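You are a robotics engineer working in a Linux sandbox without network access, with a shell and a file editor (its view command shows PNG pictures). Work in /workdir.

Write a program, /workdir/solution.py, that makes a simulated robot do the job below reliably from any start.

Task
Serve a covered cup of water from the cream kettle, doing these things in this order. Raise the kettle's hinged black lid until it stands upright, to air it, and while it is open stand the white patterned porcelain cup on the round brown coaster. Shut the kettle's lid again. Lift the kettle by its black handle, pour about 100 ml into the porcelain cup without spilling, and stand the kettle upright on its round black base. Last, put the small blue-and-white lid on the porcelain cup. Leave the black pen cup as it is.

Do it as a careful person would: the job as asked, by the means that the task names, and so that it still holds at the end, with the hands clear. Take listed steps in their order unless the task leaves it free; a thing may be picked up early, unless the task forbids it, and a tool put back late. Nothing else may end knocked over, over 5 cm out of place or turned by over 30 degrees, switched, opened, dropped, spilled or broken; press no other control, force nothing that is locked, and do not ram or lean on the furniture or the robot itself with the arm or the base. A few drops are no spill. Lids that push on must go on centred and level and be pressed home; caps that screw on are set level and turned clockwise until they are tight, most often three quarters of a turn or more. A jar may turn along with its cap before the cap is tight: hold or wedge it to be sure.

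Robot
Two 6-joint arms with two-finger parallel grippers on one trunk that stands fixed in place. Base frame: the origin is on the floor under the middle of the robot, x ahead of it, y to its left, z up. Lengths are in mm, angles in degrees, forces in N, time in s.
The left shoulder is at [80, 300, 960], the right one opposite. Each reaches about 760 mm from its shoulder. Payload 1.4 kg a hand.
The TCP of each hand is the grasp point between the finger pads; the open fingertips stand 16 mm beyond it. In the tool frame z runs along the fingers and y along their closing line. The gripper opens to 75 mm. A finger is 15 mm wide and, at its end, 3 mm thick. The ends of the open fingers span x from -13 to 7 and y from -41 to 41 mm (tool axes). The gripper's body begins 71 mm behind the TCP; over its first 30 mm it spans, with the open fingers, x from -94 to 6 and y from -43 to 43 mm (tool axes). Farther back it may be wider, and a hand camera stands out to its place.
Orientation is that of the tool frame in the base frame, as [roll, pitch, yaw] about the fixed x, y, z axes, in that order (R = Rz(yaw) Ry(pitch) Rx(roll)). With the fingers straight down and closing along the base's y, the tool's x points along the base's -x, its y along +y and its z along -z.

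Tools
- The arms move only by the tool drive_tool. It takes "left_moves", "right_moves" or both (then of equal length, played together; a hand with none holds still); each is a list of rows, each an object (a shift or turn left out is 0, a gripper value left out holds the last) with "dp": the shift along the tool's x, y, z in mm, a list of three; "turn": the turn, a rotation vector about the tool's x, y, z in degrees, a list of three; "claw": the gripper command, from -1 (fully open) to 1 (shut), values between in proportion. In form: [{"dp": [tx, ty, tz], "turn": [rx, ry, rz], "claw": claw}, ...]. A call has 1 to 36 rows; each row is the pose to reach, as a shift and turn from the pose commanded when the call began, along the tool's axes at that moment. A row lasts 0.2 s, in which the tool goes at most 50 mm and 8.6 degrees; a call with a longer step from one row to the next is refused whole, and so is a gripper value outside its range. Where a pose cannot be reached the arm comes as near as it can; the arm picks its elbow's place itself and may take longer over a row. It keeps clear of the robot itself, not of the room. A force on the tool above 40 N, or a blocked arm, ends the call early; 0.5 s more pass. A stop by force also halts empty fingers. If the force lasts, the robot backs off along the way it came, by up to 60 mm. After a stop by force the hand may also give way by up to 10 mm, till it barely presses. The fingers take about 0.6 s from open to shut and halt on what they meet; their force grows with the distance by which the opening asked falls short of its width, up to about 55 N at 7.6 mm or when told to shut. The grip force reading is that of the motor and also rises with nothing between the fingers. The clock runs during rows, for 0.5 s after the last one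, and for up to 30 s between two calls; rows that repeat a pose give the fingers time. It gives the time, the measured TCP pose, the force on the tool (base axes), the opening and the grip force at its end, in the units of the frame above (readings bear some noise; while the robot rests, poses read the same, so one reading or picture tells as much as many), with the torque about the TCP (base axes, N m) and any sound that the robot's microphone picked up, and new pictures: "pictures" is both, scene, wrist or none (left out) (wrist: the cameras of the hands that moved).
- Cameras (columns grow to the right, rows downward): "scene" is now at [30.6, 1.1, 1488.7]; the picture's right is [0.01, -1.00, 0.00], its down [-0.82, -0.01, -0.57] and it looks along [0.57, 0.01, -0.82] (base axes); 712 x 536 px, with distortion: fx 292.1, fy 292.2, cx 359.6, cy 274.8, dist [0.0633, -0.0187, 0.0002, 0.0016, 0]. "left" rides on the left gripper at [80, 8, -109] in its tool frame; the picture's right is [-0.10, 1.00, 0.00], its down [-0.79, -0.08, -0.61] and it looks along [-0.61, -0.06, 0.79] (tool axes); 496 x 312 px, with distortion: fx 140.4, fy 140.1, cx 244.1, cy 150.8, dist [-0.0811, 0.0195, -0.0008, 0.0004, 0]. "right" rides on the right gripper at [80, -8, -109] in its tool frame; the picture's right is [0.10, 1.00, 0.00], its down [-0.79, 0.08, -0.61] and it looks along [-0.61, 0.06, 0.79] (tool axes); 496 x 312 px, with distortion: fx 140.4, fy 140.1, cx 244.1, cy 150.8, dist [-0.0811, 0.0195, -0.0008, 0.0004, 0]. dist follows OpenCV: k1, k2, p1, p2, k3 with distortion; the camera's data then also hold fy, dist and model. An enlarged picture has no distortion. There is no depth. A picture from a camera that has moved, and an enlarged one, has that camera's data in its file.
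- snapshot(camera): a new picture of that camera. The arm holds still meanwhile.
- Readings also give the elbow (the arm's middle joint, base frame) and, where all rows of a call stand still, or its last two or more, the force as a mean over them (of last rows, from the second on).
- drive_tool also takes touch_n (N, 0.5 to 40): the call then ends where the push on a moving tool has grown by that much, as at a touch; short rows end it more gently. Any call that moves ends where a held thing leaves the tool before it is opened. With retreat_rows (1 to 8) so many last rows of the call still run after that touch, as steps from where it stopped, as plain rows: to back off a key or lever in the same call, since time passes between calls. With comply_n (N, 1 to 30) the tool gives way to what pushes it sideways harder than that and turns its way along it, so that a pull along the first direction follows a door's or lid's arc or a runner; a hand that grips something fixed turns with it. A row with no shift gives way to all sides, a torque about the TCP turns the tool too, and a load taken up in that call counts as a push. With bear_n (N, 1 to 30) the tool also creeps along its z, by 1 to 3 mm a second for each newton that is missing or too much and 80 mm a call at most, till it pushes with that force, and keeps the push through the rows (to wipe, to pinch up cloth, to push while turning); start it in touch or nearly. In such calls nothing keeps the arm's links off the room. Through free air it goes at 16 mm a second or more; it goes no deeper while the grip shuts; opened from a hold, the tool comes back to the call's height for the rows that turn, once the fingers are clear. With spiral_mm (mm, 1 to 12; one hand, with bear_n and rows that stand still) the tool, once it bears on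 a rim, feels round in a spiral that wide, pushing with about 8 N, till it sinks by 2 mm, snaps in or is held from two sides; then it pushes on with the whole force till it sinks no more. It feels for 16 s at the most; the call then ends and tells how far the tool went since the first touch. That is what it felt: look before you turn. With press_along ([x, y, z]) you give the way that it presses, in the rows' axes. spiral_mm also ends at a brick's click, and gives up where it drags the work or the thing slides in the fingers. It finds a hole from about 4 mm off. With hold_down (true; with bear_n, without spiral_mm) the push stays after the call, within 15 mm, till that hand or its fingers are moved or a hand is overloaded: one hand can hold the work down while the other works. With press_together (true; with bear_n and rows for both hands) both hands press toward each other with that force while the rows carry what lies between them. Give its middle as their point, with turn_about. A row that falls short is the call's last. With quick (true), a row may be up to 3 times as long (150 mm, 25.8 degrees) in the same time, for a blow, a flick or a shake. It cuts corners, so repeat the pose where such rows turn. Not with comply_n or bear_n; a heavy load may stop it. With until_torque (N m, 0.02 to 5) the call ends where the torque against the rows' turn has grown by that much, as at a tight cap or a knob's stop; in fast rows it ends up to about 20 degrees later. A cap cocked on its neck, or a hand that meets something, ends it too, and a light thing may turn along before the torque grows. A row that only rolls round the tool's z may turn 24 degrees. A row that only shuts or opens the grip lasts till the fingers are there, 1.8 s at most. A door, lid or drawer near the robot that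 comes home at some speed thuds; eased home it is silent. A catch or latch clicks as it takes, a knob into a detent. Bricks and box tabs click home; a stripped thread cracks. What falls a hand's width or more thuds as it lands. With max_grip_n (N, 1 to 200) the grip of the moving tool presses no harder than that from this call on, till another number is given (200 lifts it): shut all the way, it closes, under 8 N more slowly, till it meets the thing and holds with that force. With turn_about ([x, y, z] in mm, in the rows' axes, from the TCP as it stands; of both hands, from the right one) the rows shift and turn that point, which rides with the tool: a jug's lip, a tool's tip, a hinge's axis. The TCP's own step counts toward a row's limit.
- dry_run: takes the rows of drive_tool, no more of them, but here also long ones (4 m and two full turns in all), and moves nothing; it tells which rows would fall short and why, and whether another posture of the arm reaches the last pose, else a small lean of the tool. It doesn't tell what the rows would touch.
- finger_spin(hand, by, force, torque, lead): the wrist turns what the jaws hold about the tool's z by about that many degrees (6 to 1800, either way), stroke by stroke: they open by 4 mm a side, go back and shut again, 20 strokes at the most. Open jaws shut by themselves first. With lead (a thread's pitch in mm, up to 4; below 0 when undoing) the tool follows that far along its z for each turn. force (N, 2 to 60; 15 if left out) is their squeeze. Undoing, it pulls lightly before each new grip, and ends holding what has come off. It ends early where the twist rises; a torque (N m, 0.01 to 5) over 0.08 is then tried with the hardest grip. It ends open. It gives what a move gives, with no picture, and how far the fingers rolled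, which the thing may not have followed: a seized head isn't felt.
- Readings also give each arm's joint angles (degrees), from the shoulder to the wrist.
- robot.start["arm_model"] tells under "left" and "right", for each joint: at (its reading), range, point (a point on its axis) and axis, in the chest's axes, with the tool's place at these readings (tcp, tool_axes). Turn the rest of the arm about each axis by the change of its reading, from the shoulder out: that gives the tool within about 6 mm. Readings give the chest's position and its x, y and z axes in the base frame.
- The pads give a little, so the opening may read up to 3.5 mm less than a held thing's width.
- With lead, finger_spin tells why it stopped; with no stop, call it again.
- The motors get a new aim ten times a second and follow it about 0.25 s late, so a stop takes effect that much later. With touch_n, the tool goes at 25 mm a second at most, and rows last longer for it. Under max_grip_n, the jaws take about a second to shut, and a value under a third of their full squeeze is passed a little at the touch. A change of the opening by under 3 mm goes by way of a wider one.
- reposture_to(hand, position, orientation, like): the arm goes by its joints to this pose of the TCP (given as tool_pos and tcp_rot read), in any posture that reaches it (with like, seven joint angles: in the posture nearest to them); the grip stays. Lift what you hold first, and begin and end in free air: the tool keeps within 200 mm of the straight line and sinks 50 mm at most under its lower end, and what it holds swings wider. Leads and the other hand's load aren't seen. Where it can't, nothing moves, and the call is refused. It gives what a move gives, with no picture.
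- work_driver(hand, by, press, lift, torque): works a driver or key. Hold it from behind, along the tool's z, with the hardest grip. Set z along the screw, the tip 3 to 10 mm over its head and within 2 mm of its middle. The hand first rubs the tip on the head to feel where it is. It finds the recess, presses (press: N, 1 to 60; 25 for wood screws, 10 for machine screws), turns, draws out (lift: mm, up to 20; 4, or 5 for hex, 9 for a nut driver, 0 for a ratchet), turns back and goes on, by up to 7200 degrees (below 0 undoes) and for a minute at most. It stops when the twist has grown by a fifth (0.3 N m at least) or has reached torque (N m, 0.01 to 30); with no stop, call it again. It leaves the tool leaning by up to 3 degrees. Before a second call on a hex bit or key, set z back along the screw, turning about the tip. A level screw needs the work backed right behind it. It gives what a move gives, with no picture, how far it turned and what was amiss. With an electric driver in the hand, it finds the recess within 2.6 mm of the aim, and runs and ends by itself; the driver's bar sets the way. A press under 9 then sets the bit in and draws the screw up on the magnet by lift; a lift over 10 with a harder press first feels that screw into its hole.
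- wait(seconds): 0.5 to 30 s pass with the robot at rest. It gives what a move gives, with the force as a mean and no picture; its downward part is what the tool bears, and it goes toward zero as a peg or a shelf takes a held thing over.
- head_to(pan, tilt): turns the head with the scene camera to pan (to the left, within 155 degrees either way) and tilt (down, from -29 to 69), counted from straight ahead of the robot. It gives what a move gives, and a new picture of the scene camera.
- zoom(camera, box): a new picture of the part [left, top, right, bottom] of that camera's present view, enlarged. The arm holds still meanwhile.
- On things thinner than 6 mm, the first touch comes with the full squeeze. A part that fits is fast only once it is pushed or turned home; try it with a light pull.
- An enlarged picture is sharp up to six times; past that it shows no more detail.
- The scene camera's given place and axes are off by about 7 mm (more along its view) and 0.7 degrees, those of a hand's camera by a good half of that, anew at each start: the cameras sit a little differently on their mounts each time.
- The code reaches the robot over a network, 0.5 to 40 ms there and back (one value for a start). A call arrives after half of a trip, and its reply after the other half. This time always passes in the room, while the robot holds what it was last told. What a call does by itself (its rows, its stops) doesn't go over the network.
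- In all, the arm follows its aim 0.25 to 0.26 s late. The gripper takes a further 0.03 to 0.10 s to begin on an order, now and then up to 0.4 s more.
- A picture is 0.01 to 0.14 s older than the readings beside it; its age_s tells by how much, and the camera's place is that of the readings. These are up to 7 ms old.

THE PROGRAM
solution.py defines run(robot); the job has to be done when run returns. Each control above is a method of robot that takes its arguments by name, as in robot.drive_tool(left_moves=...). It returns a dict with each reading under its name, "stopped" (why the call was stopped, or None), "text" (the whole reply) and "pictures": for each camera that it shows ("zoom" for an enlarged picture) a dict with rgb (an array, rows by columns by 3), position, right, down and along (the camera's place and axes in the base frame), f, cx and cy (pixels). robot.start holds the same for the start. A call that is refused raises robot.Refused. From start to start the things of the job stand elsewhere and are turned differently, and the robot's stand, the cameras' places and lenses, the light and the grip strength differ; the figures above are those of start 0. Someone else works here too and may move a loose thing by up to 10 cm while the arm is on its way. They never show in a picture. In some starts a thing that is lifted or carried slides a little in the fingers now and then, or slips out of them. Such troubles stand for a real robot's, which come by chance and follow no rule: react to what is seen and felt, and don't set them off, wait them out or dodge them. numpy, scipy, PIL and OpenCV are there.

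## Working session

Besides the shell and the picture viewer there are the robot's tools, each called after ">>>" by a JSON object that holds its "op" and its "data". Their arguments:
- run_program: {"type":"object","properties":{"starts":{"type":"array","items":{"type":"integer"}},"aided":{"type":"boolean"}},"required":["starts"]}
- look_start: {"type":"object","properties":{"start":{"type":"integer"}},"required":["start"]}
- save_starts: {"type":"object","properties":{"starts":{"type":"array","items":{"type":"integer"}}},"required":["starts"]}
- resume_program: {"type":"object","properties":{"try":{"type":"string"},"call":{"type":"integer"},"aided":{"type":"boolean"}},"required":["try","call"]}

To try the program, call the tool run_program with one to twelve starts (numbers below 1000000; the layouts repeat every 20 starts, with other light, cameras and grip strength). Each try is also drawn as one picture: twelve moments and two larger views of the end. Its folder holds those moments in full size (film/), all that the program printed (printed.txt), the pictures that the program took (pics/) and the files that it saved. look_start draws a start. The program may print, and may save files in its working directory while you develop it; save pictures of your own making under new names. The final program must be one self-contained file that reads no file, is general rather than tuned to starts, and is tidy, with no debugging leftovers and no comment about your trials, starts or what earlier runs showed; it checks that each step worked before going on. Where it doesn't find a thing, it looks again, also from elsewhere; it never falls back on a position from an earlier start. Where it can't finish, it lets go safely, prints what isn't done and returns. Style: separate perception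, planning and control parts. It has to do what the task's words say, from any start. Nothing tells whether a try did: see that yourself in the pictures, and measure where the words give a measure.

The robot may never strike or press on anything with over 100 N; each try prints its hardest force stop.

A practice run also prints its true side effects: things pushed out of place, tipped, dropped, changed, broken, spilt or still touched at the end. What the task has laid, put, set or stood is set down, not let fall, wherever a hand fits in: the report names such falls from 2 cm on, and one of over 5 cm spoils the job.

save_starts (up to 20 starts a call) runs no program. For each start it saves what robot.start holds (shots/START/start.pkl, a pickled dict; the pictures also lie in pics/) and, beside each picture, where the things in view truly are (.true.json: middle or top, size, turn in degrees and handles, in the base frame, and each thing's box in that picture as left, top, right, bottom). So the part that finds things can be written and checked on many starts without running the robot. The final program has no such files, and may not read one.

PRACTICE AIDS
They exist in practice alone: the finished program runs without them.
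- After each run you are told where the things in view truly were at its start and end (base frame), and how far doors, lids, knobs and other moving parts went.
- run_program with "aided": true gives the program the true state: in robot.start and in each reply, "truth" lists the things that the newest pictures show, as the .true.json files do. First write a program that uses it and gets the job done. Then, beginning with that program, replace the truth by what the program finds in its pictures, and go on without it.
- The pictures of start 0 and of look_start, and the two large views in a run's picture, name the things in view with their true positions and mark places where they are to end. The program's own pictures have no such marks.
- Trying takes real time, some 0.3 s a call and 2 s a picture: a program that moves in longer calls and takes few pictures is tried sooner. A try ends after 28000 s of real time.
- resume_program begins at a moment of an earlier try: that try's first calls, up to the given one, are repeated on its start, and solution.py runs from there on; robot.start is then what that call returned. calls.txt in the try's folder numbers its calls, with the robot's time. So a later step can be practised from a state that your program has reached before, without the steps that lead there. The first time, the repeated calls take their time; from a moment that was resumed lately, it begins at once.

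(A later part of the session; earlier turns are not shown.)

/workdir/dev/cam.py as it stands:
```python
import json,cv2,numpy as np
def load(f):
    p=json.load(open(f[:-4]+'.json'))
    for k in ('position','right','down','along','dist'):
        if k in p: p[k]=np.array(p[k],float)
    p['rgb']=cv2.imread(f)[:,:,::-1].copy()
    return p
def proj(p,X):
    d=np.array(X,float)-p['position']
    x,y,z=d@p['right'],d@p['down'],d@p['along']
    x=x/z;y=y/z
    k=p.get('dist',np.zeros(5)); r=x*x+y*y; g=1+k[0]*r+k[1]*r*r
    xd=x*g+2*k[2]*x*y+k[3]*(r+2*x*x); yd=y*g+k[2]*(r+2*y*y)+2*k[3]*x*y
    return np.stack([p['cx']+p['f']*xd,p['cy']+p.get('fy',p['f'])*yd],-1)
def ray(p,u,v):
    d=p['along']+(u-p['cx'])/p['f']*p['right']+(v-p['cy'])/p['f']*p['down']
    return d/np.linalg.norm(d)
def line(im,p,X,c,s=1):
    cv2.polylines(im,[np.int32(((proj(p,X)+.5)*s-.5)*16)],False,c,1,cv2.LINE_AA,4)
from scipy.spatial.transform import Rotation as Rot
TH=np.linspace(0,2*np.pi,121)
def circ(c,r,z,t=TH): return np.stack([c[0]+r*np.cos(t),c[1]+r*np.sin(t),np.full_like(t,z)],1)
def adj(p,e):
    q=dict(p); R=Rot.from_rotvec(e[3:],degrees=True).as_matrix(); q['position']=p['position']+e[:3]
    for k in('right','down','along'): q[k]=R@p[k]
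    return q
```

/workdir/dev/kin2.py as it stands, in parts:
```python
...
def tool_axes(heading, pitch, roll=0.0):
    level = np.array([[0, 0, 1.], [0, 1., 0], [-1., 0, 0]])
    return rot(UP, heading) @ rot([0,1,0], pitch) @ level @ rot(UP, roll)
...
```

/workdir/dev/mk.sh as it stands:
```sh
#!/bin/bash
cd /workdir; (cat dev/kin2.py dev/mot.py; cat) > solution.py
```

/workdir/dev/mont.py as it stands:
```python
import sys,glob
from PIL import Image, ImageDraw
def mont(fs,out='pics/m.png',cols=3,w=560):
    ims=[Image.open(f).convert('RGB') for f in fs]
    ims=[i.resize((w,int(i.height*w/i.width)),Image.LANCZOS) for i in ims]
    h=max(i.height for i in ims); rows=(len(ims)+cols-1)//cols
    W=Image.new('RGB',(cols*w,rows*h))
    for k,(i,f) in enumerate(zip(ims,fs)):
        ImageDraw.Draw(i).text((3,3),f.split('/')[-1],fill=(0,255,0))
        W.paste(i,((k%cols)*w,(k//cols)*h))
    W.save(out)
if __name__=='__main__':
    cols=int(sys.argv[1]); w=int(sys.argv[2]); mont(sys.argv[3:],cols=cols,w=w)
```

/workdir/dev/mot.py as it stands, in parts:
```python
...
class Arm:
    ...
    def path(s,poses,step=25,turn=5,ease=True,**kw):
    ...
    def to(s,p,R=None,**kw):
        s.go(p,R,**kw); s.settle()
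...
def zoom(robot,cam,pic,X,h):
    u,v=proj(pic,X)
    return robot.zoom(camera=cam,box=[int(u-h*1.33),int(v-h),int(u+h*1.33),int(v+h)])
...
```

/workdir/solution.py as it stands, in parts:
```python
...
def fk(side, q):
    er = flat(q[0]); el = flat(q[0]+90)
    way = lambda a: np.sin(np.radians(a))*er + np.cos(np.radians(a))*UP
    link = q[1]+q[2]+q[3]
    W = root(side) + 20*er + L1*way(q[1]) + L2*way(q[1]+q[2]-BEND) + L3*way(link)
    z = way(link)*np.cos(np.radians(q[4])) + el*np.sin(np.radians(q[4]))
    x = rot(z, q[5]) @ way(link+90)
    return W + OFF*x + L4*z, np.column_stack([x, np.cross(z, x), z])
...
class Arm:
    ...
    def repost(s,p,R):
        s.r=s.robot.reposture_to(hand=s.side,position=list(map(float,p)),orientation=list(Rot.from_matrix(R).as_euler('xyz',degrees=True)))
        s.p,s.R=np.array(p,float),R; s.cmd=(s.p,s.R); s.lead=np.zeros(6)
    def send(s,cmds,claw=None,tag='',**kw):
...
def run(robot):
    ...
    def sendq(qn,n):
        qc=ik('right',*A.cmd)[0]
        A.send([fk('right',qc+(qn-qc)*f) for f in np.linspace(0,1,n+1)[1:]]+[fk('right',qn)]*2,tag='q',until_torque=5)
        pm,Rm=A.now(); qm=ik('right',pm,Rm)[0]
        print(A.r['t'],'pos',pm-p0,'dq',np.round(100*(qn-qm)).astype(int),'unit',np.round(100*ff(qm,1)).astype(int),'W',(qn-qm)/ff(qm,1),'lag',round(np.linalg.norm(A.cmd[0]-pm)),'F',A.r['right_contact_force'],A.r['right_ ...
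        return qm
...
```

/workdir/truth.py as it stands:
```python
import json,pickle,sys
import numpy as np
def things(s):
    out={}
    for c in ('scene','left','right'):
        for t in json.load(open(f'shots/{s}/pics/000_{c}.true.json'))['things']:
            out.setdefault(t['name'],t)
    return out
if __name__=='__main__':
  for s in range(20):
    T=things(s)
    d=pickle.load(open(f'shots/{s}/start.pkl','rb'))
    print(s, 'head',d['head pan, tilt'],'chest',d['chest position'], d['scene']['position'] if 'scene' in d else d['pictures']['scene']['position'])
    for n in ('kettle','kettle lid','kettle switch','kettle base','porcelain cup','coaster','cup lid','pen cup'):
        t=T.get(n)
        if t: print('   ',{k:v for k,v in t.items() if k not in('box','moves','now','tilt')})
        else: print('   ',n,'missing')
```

>>> {"op": "resume_program", "data": {"try": "009_start0", "call": 33, "aided": true}}

```text
start 0: the program ran to its end; ended at 54 s after 2 calls; force stops 0; side effects: kettle is still touched; picture: runs/016_start0/film.png
truly, at the start (base frame, mm): kettle lid middle [711.0, 67.0, 979.0], turned to -0.0 degrees (shut 0.0, open 82.0); porcelain cup middle [737.0, -275.0, 823.0], turned -134.0 degrees; coaster middle [529.0, -86.0, 784.0], turned 170.0 degrees; kettle middle [710.0, 39.0, 878.0], turned -90.0 degrees; kettle base top [800.0, -110.0, 797.0], turned 90.0 degrees; cup lid middle [564.0, -292.0, 796.0], turned 179.0 degrees; pen cup middle [615.0, -435.0, 836.0], turned -90.0 degrees; receipt pad middle [548.0, 513.0, 798.0], turned -98.0 degrees; envelope middle [550.0, 511.0, 794.0], turned -105.0 degrees; envelope middle [551.0, 509.0, 790.0], turned -110.0 degrees; notebook middle [615.0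, -485.0, 783.0], turned -90.0 degrees; kettle switch middle [613.0, 15.0, 802.0], turned to -0.0 degrees (shut 0.0, open 14.0); paper stack middle [684.0, 515.0, 784.0], turned -93.0 degrees; tissue roll middle [705.0, 562.0, 839.0], turned -90.0 degrees; brass windmill middle [735.0, -550.0, 921.0], turned -125.0 degrees; windmill rotor middle [722.0, -541.0, 1011.0], turned to 0.0 degrees (shut 0.0, open 360.0)
truly, at the end (base frame, mm): kettle lid middle [707.0, 62.0, 982.0], turned to -0.0 degrees (shut 0.0, open 82.0); porcelain cup middle [529.0, -84.0, 830.0], turned -108.0 degrees; coaster middle [512.0, -67.0, 784.0], turned 168.0 degrees; kettle middle [701.0, 32.0, 882.0], turned -94.0 degrees; kettle base top [800.0, -110.0, 797.0], turned 90.0 degrees; cup lid middle [564.0, -292.0, 796.0], turned 179.0 degrees; kettle switch middle [600.0, 13.0, 810.0], turned to 0.0 degrees (shut 0.0, open 14.0); kettle base middle [800.0, -110.0, 791.0], turned -90.0 degrees; wide desk drawer middle [713.0, 165.0, 667.0], slid to 0.0 (shut 0.0, open 320.0); receipt pad middle [548.0, 513.0, 798.0], turned -98.0 degrees; envelope middle [550.0, 511.0, 794.0], turned -105.0 degrees; envelope middle [551.0, 509.0, 790.0], turned -110.0 degrees; pen cup middle [615.0, -435.0, 836.0], turned -90.0 degrees; envelope middle [955.0, -349.0, 786.0], turned 7.0 degrees; envelope middle [957.0, -348.0, 782.0], turned 7.0 degrees
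truly, parts that move: kettle lid turns from 0 (shut) to 82 (open) degrees: -0 at the start, -0 to -0 on the way, -0 at the end; kettle switch turns from 0 (shut) to 14 (open) degrees: -0 at the start, -0 to -0 on the way, 0 at the end; windmill rotor turns from 0 (shut) to 360 (open) degrees: 0 at the start, 0 to 0 on the way, 0 at the end; wide desk drawer slides from 0 (shut) to 320 (open) mm: 0 at the start, 0 to 0 on the way, 0 at the end
   K foot [712.6  74.1 784.4] low -0 az 86.6 fwd -1.5 side 3.2 | TCP in K [-124.8   -5.5  125. ] z [ 34.9 -85.4 -38.7] y [91.3 40.2 -6.4]
      TEXT ['stops so far: 1', 'stopped in row 12 (right hand): the arm was blocked; the commanded pose is now the measured one']
53.7 r q stopped in row 12 (right hand): the arm was blocked; the commanded pose is now the measured one pos [699.3 -59.1 910.4] err [-18.1  -4.6   4.8] [-2.6 -0.3  0.2] lead [   -3  -735  -255 -1620   188   518] F [-8.8, -3.5, -3.3] w 22.9 55.1 
53.7 pos [-18.1  -4.6   4.8] dq [   -3  -735  -255 -1620   188   518] unit [   0  -50  -35 -137   25   55] W [-1.4e+13  1.5e+01  7.3e+00  1.2e+01  7.6e+00  9.3e+00] lag 0 F [-8.8, -3.5, -3.3] [-0.06, -0.42, 0.01] 22.9
```

```bash
cd /workdir && python3 - <<'E'
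s=open('solution.py').read()
s=s.replace("""        A.send([fk('right',qc+(qn-qc)*f) for f in np.linspace(0,1,n+1)[1:]]+[fk('right',qn)]*2,tag='q',until_torque=5)
""","""        A.repost(*fk('right',qn)); print([l for l in A.r['text'].split('\\n') if not l.startswith(('t:','left_','right_','chest','head','left joints','right joints','stops so')) and l.strip()])
""")
open('solution.py','w').write(s)
E
```

```text
(no output)
```

>>> {"op": "resume_program", "data": {"try": "009_start0", "call": 33, "aided": true}}

```text
start 0: the program ran to its end; ended at 59 s after 19 calls; force stops 0; side effects: kettle is still touched; picture: runs/017_start0/film.png
truly, at the start (base frame, mm): kettle lid middle [711.0, 67.0, 979.0], turned to -0.0 degrees (shut 0.0, open 82.0); porcelain cup middle [737.0, -275.0, 823.0], turned -134.0 degrees; coaster middle [529.0, -86.0, 784.0], turned 170.0 degrees; kettle middle [710.0, 39.0, 878.0], turned -90.0 degrees; kettle base top [800.0, -110.0, 797.0], turned 90.0 degrees; cup lid middle [564.0, -292.0, 796.0], turned 179.0 degrees; pen cup middle [615.0, -435.0, 836.0], turned -90.0 degrees; receipt pad middle [548.0, 513.0, 798.0], turned -98.0 degrees; envelope middle [550.0, 511.0, 794.0], turned -105.0 degrees; envelope middle [551.0, 509.0, 790.0], turned -110.0 degrees; notebook middle [615.0, -485.0, 783.0], turned -90.0 degrees; kettle switch middle [613.0, 15.0, 802.0], turned to -0.0 degrees (shut 0.0, open 14.0); paper stack middle [684.0, 515.0, 784.0], turned -93.0 degrees; tissue roll middle [705.0, 562.0, 839.0], turned -90.0 degrees; brass windmill middle [735.0, -550.0, 921.0], turned -125.0 degrees; windmill rotor middle [722.0, -541.0, 1011.0], turned to 0.0 degrees (shut 0.0, open 360.0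)
truly, at the end (base frame, mm): kettle lid middle [626.0, 59.0, 1084.0], turned to -0.0 degrees (shut 0.0, open 82.0); porcelain cup middle [528.0, -85.0, 830.0], turned -111.0 degrees; coaster middle [512.0, -67.0, 784.0], turned 168.0 degrees; kettle middle [602.0, 17.0, 991.0], turned -87.0 degrees; kettle base top [800.0, -110.0, 797.0], turned 90.0 degrees; cup lid middle [564.0, -292.0, 796.0], turned 179.0 degrees; kettle switch middle [491.0, -18.0, 946.0], turned to -0.0 degrees (shut 0.0, open 14.0); kettle base middle [800.0, -110.0, 791.0], turned -90.0 degrees; receipt pad middle [548.0, 513.0, 798.0], turned -98.0 degrees; envelope middle [550.0, 511.0, 794.0], turned -105.0 degrees; envelope middle [551.0, 509.0, 790.0], turned -110.0 degrees; pen cup middle [615.0, -435.0, 836.0], turned -90.0 degrees; wide desk drawer middle [713.0, 165.0, 667.0], slid to 0.0 (shut 0.0, open 320.0)
truly, parts that move: kettle lid turns from 0 (shut) to 82 (open) degrees: -0 at the start, -0 to -0 on the way, -0 at the end; kettle switch turns from 0 (shut) to 14 (open) degrees: -0 at the start, -0 to -0 on the way, -0 at the end; windmill rotor turns from 0 (shut) to 360 (open) degrees: 0 at the start, 0 to 0 on the way, 0 at the end; wide desk drawer slides from 0 (shut) to 320 (open) mm: 0 at the start, 0 to 0 on the way, 0 at the end
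 lag 174 F [8.9, 3.7, -11.0] [-1.13, 0.16, 0.06] 22.8
   K foot [692.1  48.9 790. ] low -1 az 85.7 fwd 6.4 side 4.6 | TCP in K [-124.1   -5.3  130.2] z [ 39.6 -87.2 -28.8] y [90.9 41.7 -1. ]
[]
54.1 pos [-43.5 -18.7  55.2] dq [    0  -713  -437 -1557   189   494] unit [   0  -48  -35 -139   23   55] W [-5.1e+10  1.5e+01  1.2e+01  1.1e+01  8.2e+00  9.0e+00] lag 180 F [6.6, 2.3, -11.6] [-1.08, 0.09, -0.01] 22.9
   K foot [649.1  33.7 817.1] low 20 az 88.7 fwd 8.0 side 9.7 | TCP in K [-125.3   -5.2  130.2] z [ 35.7 -90.8 -22.1] y [92.9 36.9 -1.4]
[]
54.9 pos [-42.  -16.5  63.6] dq [   -6  -734  -452 -1641   227   532] unit [   0  -49  -35 -141   22   56] W [-8.7e+12  1.5e+01  1.3e+01  1.2e+01  1.0e+01  9.6e+00] lag 187 F [5.5, 1.8, -11.1] [-1.17, 0.14, 0.0] 22.8
[]
55.6 pos [-41.2 -16.9  66.9] dq [   -7  -734  -469 -1693   267   565] unit [   0  -49  -36 -142   22   56] W [-3.5e+12  1.5e+01  1.3e+01  1.2e+01  1.2e+01  1.0e+01] lag 191 F [7.0, 2.5, -12.2] [-1.23, 0.15, -0.04] 22.8
[]
56.3 pos [-40.5 -15.2  71.3] dq [   -1  -715  -468 -1717   237   591] unit [   0  -49  -36 -142   22   56] W [3.9e+11 1.5e+01 1.3e+01 1.2e+01 1.1e+01 1.0e+01] lag 190 F [5.4, 2.2, -14.5] [-1.31, 0.1, -0.03] 22.8
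   K foot [654.7  40.  834.1] low 40 az 89.0 fwd 6.8 side 8.1 | TCP in K [-125.5   -5.6  130.9] z [ 35.9 -90.8 -21.6] y [92.9 37.1 -1.4]
[]
57.2 pos [-98.7 -12.8 160.5] dq [    5  -521  -348 -1648   139   621] unit [   0  -45  -37 -151   17   58] W [-2.9e+12  1.1e+01  9.4e+00  1.1e+01  8.0e+00  1.1e+01] lag 151 F [5.9, 3.3, -6.3] [-1.21, 0.01, 0.03] 22.8
   K foot [582.3  40.3 927.5] low 130 az 93.7 fwd 6.4 side 10.9 | TCP in K [-124.4   -4.9  128.9] z [ 29.9 -94.8 -11.1] y [95.3 30.3 -2.1]
[]
58.0 pos [-100.6  -16.   144.6] dq [    6  -385  -373 -1572   156   631] unit [   0  -45  -37 -149   18   57] W [2.9e+13 8.5e+00 1.0e+01 1.1e+01 8.6e+00 1.1e+01] lag 135 F [1.8, 0.2, -7.3] [-1.16, -0.13, 0.04] 22.6
[]
58.7 pos [-98.5 -15.1 126.2] dq [   11  -425  -403 -1499   161   631] unit [   0  -45  -36 -145   20   56] W [-2.9e+13  9.4e+00  1.1e+01  1.0e+01  8.2e+00  1.1e+01] lag 139 F [-2.3, -0.6, -9.3] [-1.18, -0.23, 0.07] 22.6
[]
59.4 pos [-98.8 -14.8 126.4] dq [    8  -460  -435 -1428   184   629] unit [   0  -45  -36 -145   20   56] W [6.9e+12 1.0e+01 1.2e+01 9.8e+00 9.4e+00 1.1e+01] lag 142 F [-2.4, -1.6, -11.9] [-1.13, -0.29, 0.11] 22.6
   K foot [576.7  34.6 893.2] low 91 az 92.8 fwd 7.6 side 14.3 | TCP in K [-123.2   -4.7  128.9] z [ 29.8 -94.8 -11.1] y [95.3 30.2 -2.1]
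```

```bash
cd /workdir
ls runs/009_start0/pics | tail -30; ls runs/017_start0/film
```

```text
000_left.json
000_left.png
000_right.json
000_right.png
000_scene.json
000_scene.png
003_scene.json
003_scene.png
024_zoom.json
024_zoom.png
039_zoom.json
039_zoom.png
042_zoom.json
042_zoom.png
044_zoom.json
044_zoom.png
046_zoom.json
046_zoom.png
049_zoom.json
049_zoom.png
051_zoom.json
051_zoom.png
053_zoom.json
053_zoom.png
00_49s.png
01_50s.png
02_50s.png
03_51s.png
04_53s.png
05_54s.png
06_54s.png
07_56s.png
08_57s.png
09_59s.png
10_59s.png
11_59s.png
```

```bash
cd /workdir && python3 dev/mont.py 2 712 runs/009_start0/pics/039_zoom.png runs/009_start0/pics/042_zoom.png runs/009_start0/pics/044_zoom.png runs/017_start0/film/11_59s.png
```

```text
(no output)
```

View /workdir/pics/m.png

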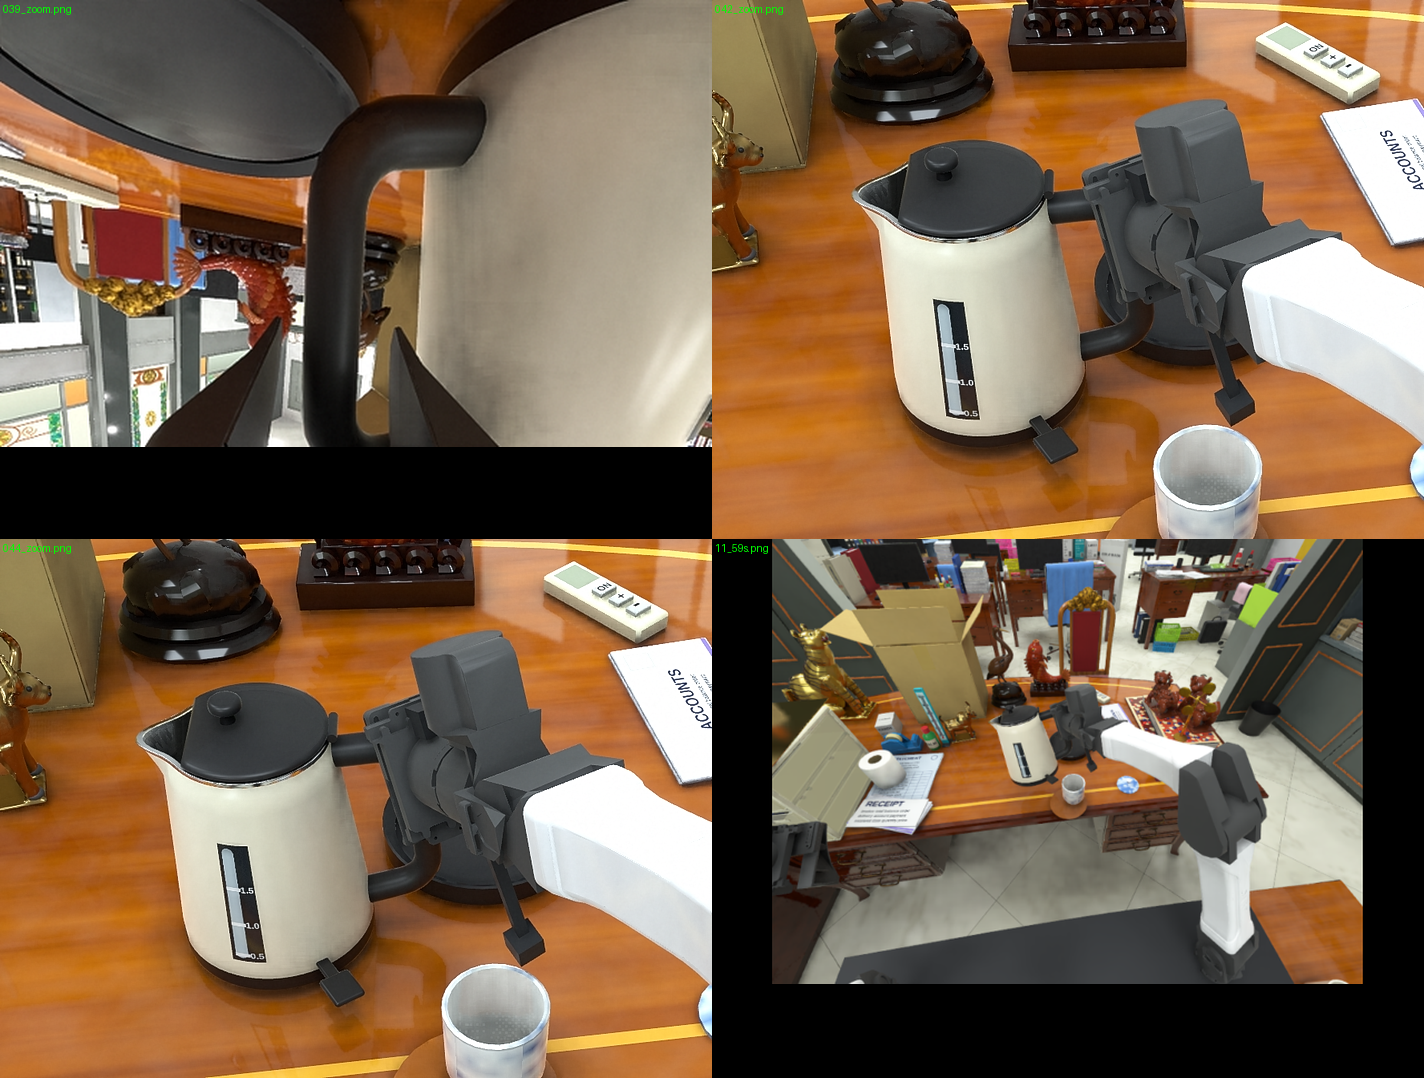

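```bash
cd /workdir && ls runs/00[2-8]*/pics/*zoom.png | tr '\n' ' '; ls pics
```

```text
runs/002_start0/pics/003_zoom.png runs/002_start0/pics/004_zoom.png runs/002_start0/pics/005_zoom.png runs/002_start0/pics/006_zoom.png runs/002_start0/pics/007_zoom.png runs/002_start0/pics/008_zoom.png runs/003_start0/pics/005_zoom.png runs/003_start0/pics/007_zoom.png runs/003_start0/pics/009_zoom.png runs/003_start0/pics/011_zoom.png runs/003_start0/pics/014_zoom.png runs/003_start0/pics/016_zoom.png runs/006_start0/pics/008_zoom.png runs/006_start0/pics/016_zoom.png runs/006_start0/pics/017_zoom.png runs/006_start0/pics/021_zoom.png runs/006_start0/pics/025_zoom.png runs/006_start0/pics/029_zoom.png runs/006_start0/pics/034_zoom.png runs/006_start0/pics/035_zoom.png runs/007_start0/pics/007_zoom.png runs/007_start0/pics/019_zoom.png runs/007_start0/pics/024_zoom.png runs/007_start0/pics/025_zoom.png runs/007_start0/pics/035_zoom.png runs/007_start0/pics/043_zoom.png runs/007_start0/pics/046_zoom.png runs/007_start0/pics/054_zoom.png runs/007_start0/pics/059_zoom.png runs/007_start0/pics/061_zoom.png runs/007_start0/pics/065_zoom.png runs/008_start0/pics/007_zoom.png runs/008_start0/pics/014_zoom.png runs/008_start0/pics/019_zoom.png runs/008_start0/pics/020_zoom.png runs/008_start0/pics/030_zoom.png runs/008_start0/pics/038_zoom.png runs/008_start0/pics/041_zoom.png runs/008_start0/pics/049_zoom.png runs/008_start0/pics/053_zoom.png runs/008_start0/pics/055_zoom.png runs/008_start0/pics/059_zoom.png m.png
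m0.png
m1.png
```

```bash
cd /workdir && dev/mk.sh <<'E'
def run(robot):
    A=Arm(robot,'right'); L=Arm(robot,'left')
    L.repost([250,430,1020],tool_axes(0,70))
    robot.head_to(pan=-8,tilt=48)
    A.repost([450,-150,1000],tool_axes(0,10,0))
    A.to([620,-23,930],tool_axes(0,0,0))
    r=robot.snapshot(camera='right'); zoom(robot,'right',r['pictures']['right'],[710,-30,895],70)
    A.to([620,-23,945],tool_axes(0,0,90))
    r=robot.snapshot(camera='right'); zoom(robot,'right',r['pictures']['right'],[710,-30,915],60)
    A.to([670,-23,945],tool_axes(0,0,90))
    r=robot.snapshot(camera='right'); zoom(robot,'right',r['pictures']['right'],[710,-30,925],70)
    r=robot.snapshot(camera='scene'); zoom(robot,'scene',r['pictures']['scene'],[690,-10,900],60)
E
```

```text
(no output)
```

>>> {"op": "run_program", "data": {"starts": [0], "aided": true}}

```text
start 0: the program ran to its end; ended at 19 s after 20 calls; force stops 0; side effects: none; picture: runs/018_start0/film.png
truly, at the start (base frame, mm): kettle lid middle [711.0, 67.0, 979.0], turned to -0.0 degrees (shut 0.0, open 82.0); porcelain cup middle [737.0, -275.0, 823.0], turned -134.0 degrees; coaster middle [529.0, -86.0, 784.0], turned 170.0 degrees; kettle middle [710.0, 39.0, 878.0], turned -90.0 degrees; kettle base top [800.0, -110.0, 797.0], turned 90.0 degrees; cup lid middle [564.0, -292.0, 796.0], turned 179.0 degrees; pen cup middle [615.0, -435.0, 836.0], turned -90.0 degrees; receipt pad middle [548.0, 513.0, 798.0], turned -98.0 degrees; envelope middle [550.0, 511.0, 794.0], turned -105.0 degrees; envelope middle [551.0, 509.0, 790.0], turned -110.0 degrees; notebook middle [615.0, -485.0, 783.0], turned -90.0 degrees; kettle switch middle [613.0, 15.0, 802.0], turned to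 -0.0 degrees (shut 0.0, open 14.0); paper stack middle [684.0, 515.0, 784.0], turned -93.0 degrees; tissue roll middle [705.0, 562.0, 839.0], turned -90.0 degrees; brass windmill middle [735.0, -550.0, 921.0], turned -125.0 degrees; windmill rotor middle [722.0, -541.0, 1011.0], turned to 0.0 degrees (shut 0.0, open 360.0)
truly, at the end (base frame, mm): kettle lid middle [711.0, 67.0, 979.0], turned to -0.0 degrees (shut 0.0, open 82.0); porcelain cup middle [737.0, -275.0, 823.0], turned -134.0 degrees; coaster middle [529.0, -86.0, 784.0], turned 170.0 degrees; kettle middle [710.0, 39.0, 878.0], turned -90.0 degrees; cup lid middle [564.0, -292.0, 796.0], turned 179.0 degrees; kettle switch middle [613.0, 15.0, 802.0], turned to -0.0 degrees (shut 0.0, open 14.0); kettle base middle [800.0, -110.0, 791.0], turned -90.0 degrees; receipt pad middle [548.0, 513.0, 798.0], turned -98.0 degrees; envelope middle [550.0, 511.0, 794.0], turned -105.0 degrees; envelope middle [551.0, 509.0, 790.0], turned -110.0 degrees; pen cup middle [615.0, -435.0, 836.0], turned -90.0 degrees
truly, parts that move: kettle lid turns from 0 (shut) to 82 (open) degrees: -0 at the start, -0 to -0 on the way, -0 at the end; kettle switch turns from 0 (shut) to 14 (open) degrees: -0 at the start, -0 to -0 on the way, -0 at the end; windmill rotor turns from 0 (shut) to 360 (open) degrees: 0 at the start, 0 to 0 on the way, 0 at the end
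6.3 r   pos [620.3 -22.5 930.4] err [0.3 0.5 0.4] [-0.   0.  -0.2] lead [ 17  66 -40  24  -2 -35] F [-4.5, -3.1, 1.3] w 75.0 0.0 
6.3 r settled0  pos [620.3 -22.5 930.4] err [0.3 0.5 0.4] [-0.   0.  -0.2] lead [ 17  66 -40  24  -2 -35] F [-4.5, -3.1, 1.3] w 75.0 0.0 
10.9 r   pos [618.9 -24.1 941.2] err [-1.1 -1.1 -3.8] [-0.2  0.2  0.1] lead [-17  52  20 -15  12  43] F [-1.2, 1.0, 0.8] w 75.0 0.0 
17.6 r settled5  pos [619.7 -24.6 944.9] err [-0.3 -1.6 -0.1] [ 0.3 -0.  -0.2] lead [-21  28 -80 -16  29  16] F [-1.8, -0.6, 0.0] w 75.0 0.1 
18.9 r   pos [669.8 -23.5 946.1] err [-0.2 -0.5  1.1] [-0.1  0.  -0.2] lead [-28  97 -81  50  53 -25] F [-5.2, -2.3, 2.1] w 75.0 0.1 
18.9 r settled0  pos [669.8 -23.5 946.1] err [-0.2 -0.5  1.1] [-0.1  0.  -0.2] lead [-28  97 -81  50  53 -25] F [-5.2, -2.3, 2.1] w 75.0 0.1
```

```bash
cd /workdir && python3 dev/mont.py 2 712 runs/018_start0/pics/*zoom.png; ls runs/018_start0/pics/*zoom.png
```

```text
runs/018_start0/pics/006_zoom.png
runs/018_start0/pics/017_zoom.png
runs/018_start0/pics/020_zoom.png
runs/018_start0/pics/022_zoom.png
```

View /workdir/pics/m.png

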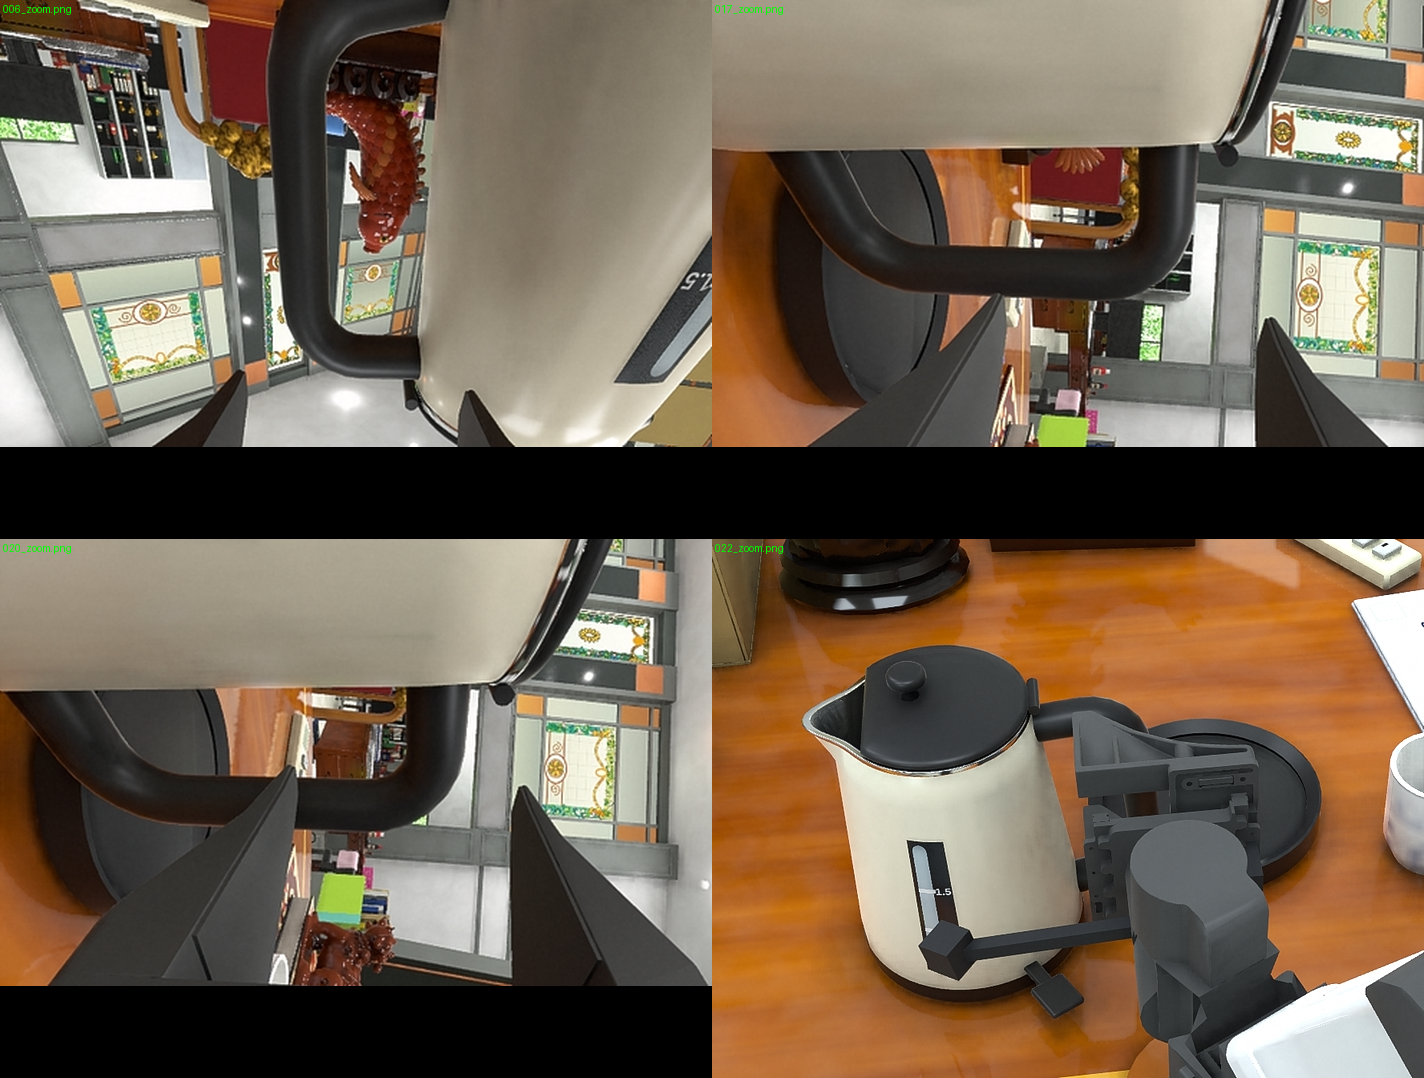

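```bash
cd /workdir && cat > /tmp/rect.py <<'E'
import sys; sys.path.insert(0,'dev')
from cam import *
out=[]
for f in ('006','017','022'):
    p=load(f'runs/018_start0/pics/{f}_zoom.png')
    S=4
    u,z=np.meshgrid(np.arange(-150,-30,1/S),np.arange(220,30,-1/S))
    X=np.stack([np.full_like(u,710),70+u,780+z],-1)
    m=proj(p,X).astype('f4')
    im=cv2.remap(p['rgb'],m[...,0],m[...,1],cv2.INTER_LINEAR)
    im=(255*(im/255.)**.6).astype('u1')
    for uu in range(-140,-30,20):
        cv2.line(im,(int((uu+150)*S),0),(int((uu+150)*S),im.shape[0]),(0,255,0),1); cv2.putText(im,str(uu),(int((uu+150)*S),12),0,.45,(255,255,0))
    for zz in range(40,220,20):
        cv2.line(im,(0,int((220-zz)*S)),(im.shape[1],int((220-zz)*S)),(0,255,0),1); cv2.putText(im,str(zz),(0,int((220-zz)*S)),0,.45,(255,255,0))
    out.append(im)
cv2.imwrite('pics/m.png',np.hstack(out)[:,:,::-1])
E
python3 /tmp/rect.py
```

```text
(no output)
```

View /workdir/pics/m.png

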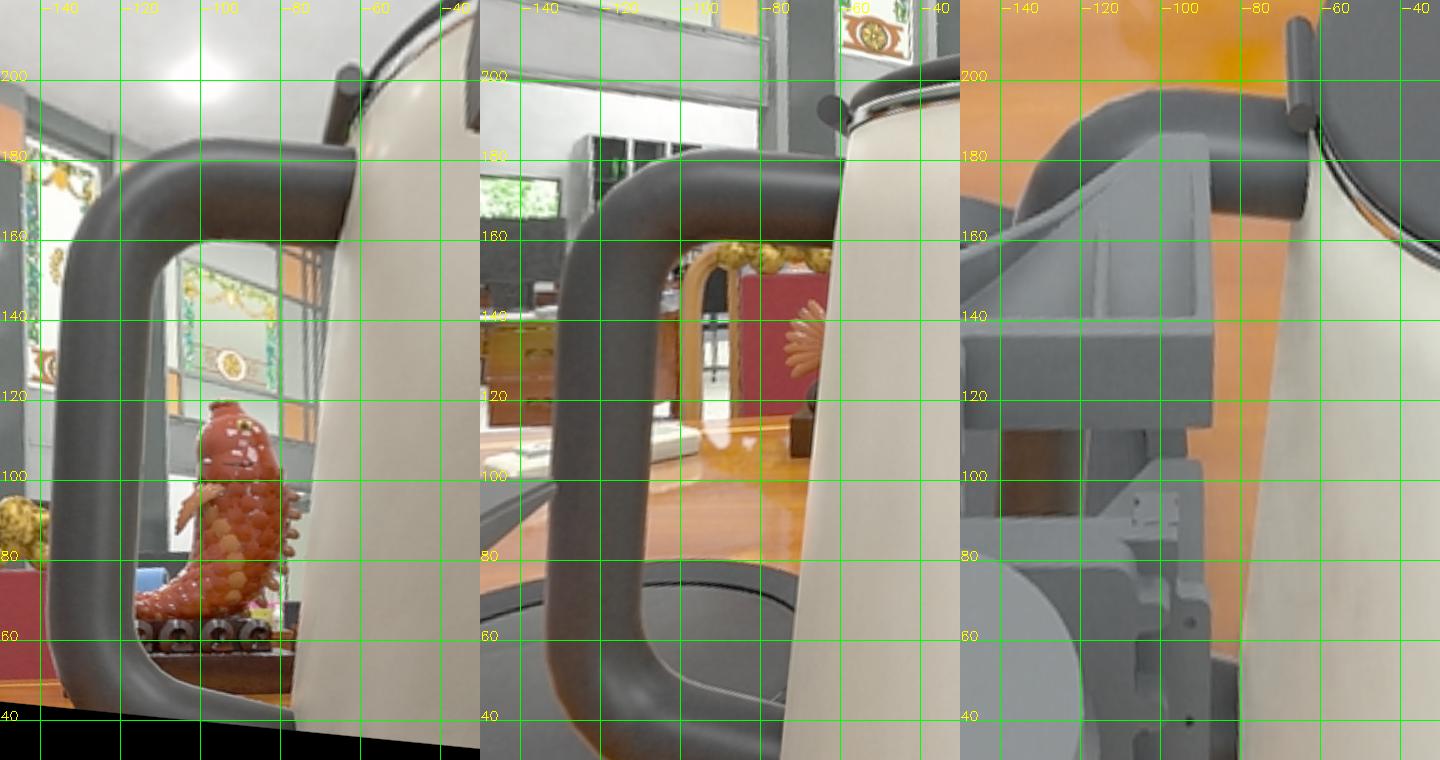

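```bash
cd /workdir
cat > /tmp/lay.py <<'E'
import sys; sys.path.insert(0,'.')
from truth import *
for s in range(20):
    T=things(s); k=T['kettle']; az=k['yaw']+180
    o=np.array(k['centre'][:2])+31*np.array([np.cos(np.radians(az)),np.sin(np.radians(az))])
    g=lambda n,key='centre': [int(x) for x in T[n][key][:2]] if n in T and key in T[n] else None
    print(s,'K',o.round().astype(int),int(az),'B',g('kettle base','top'),'cup',g('porcelain cup'),'co',g('coaster'),'lid',g('cup lid'),'pen',g('pen cup'))
E
python3 /tmp/lay.py
```

```text
0 K [710  70] 90 B [800, -110] cup [737, -275] co [529, -86] lid [564, -292] pen [615, -435]
1 K [660  70] 90 B [750, -110] cup [731, -277] co [556, -150] lid [473, -291] pen [565, -435]
2 K [710  70] 90 B [800, -110] cup [697, -282] co [531, -144] lid [526, -287] pen [615, -435]
3 K [660 320] 90 B [790, 74] cup [626, 38] co [480, 161] lid [516, -15] pen [565, -185]
4 K [660 170] 90 B [750, -10] cup [634, -179] co [550, -30] lid [500, -150] pen [565, -335]
5 K [660 120] 90 B [750, -60] cup [698, -235] co [550, -80] lid [518, -214] pen [565, -385]
6 K [710 270] 90 B [800, 90] cup [664, -100] co [551, 41] lid [527, -96] pen [615, -235]
7 K [710 270] 90 B [800, 90] cup [729, -81] co [529, 158] lid [553, -68] pen [615, -235]
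8 K [610 370] 90 B [826, 207] cup [600, 15] co [500, 170] lid [486, 16] pen [515, -135]
9 K [710  70] 90 B [800, -110] cup [737, -267] co [541, -110] lid [564, -258] pen [615, -435]
10 K [660 120] 90 B [750, -60] cup [716, -235] co [549, -111] lid [536, -250] pen [565, -385]
11 K [710  70] 90 B [800, -110] cup [676, -264] co [539, -68] lid [550, -194] pen [615, -435]
12 K [536 -92] 271 B None cup [503, -275] co [351, -244] lid [340, -372] pen [415, -535]
13 K [710  70] 90 B [800, -110] cup [734, -268] co [537, -108] lid [557, -269] pen [615, -435]
14 K [710  70] 90 B [800, -110] cup [765, -258] co [528, -121] lid [575, -276] pen [615, -435]
15 K [610 -30] 90 B [828, -212] cup [611, -368] co [443, -247] lid [438, -387] pen [515, -535]
16 K [710  70] 90 B [800, -110] cup [650, -262] co [554, -123] lid [541, -240] pen [615, -435]
17 K [660 220] 90 B [750, 40] cup [643, -145] co [550, 20] lid [489, -133] pen [565, -285]
18 K [710  70] 90 B [800, -110] cup [747, -291] co [531, -105] lid [581, -281] pen [615, -435]
19 K [660 120] 90 B [750, -60] cup [714, -247] co [550, -80] lid [482, -242] pen [565, -385]
```

```bash
cd /workdir && python3 dev/mont.py 3 600 shots/{3,4,7,8,12,15}/pics/000_scene.png
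```

```text
(no output)
```

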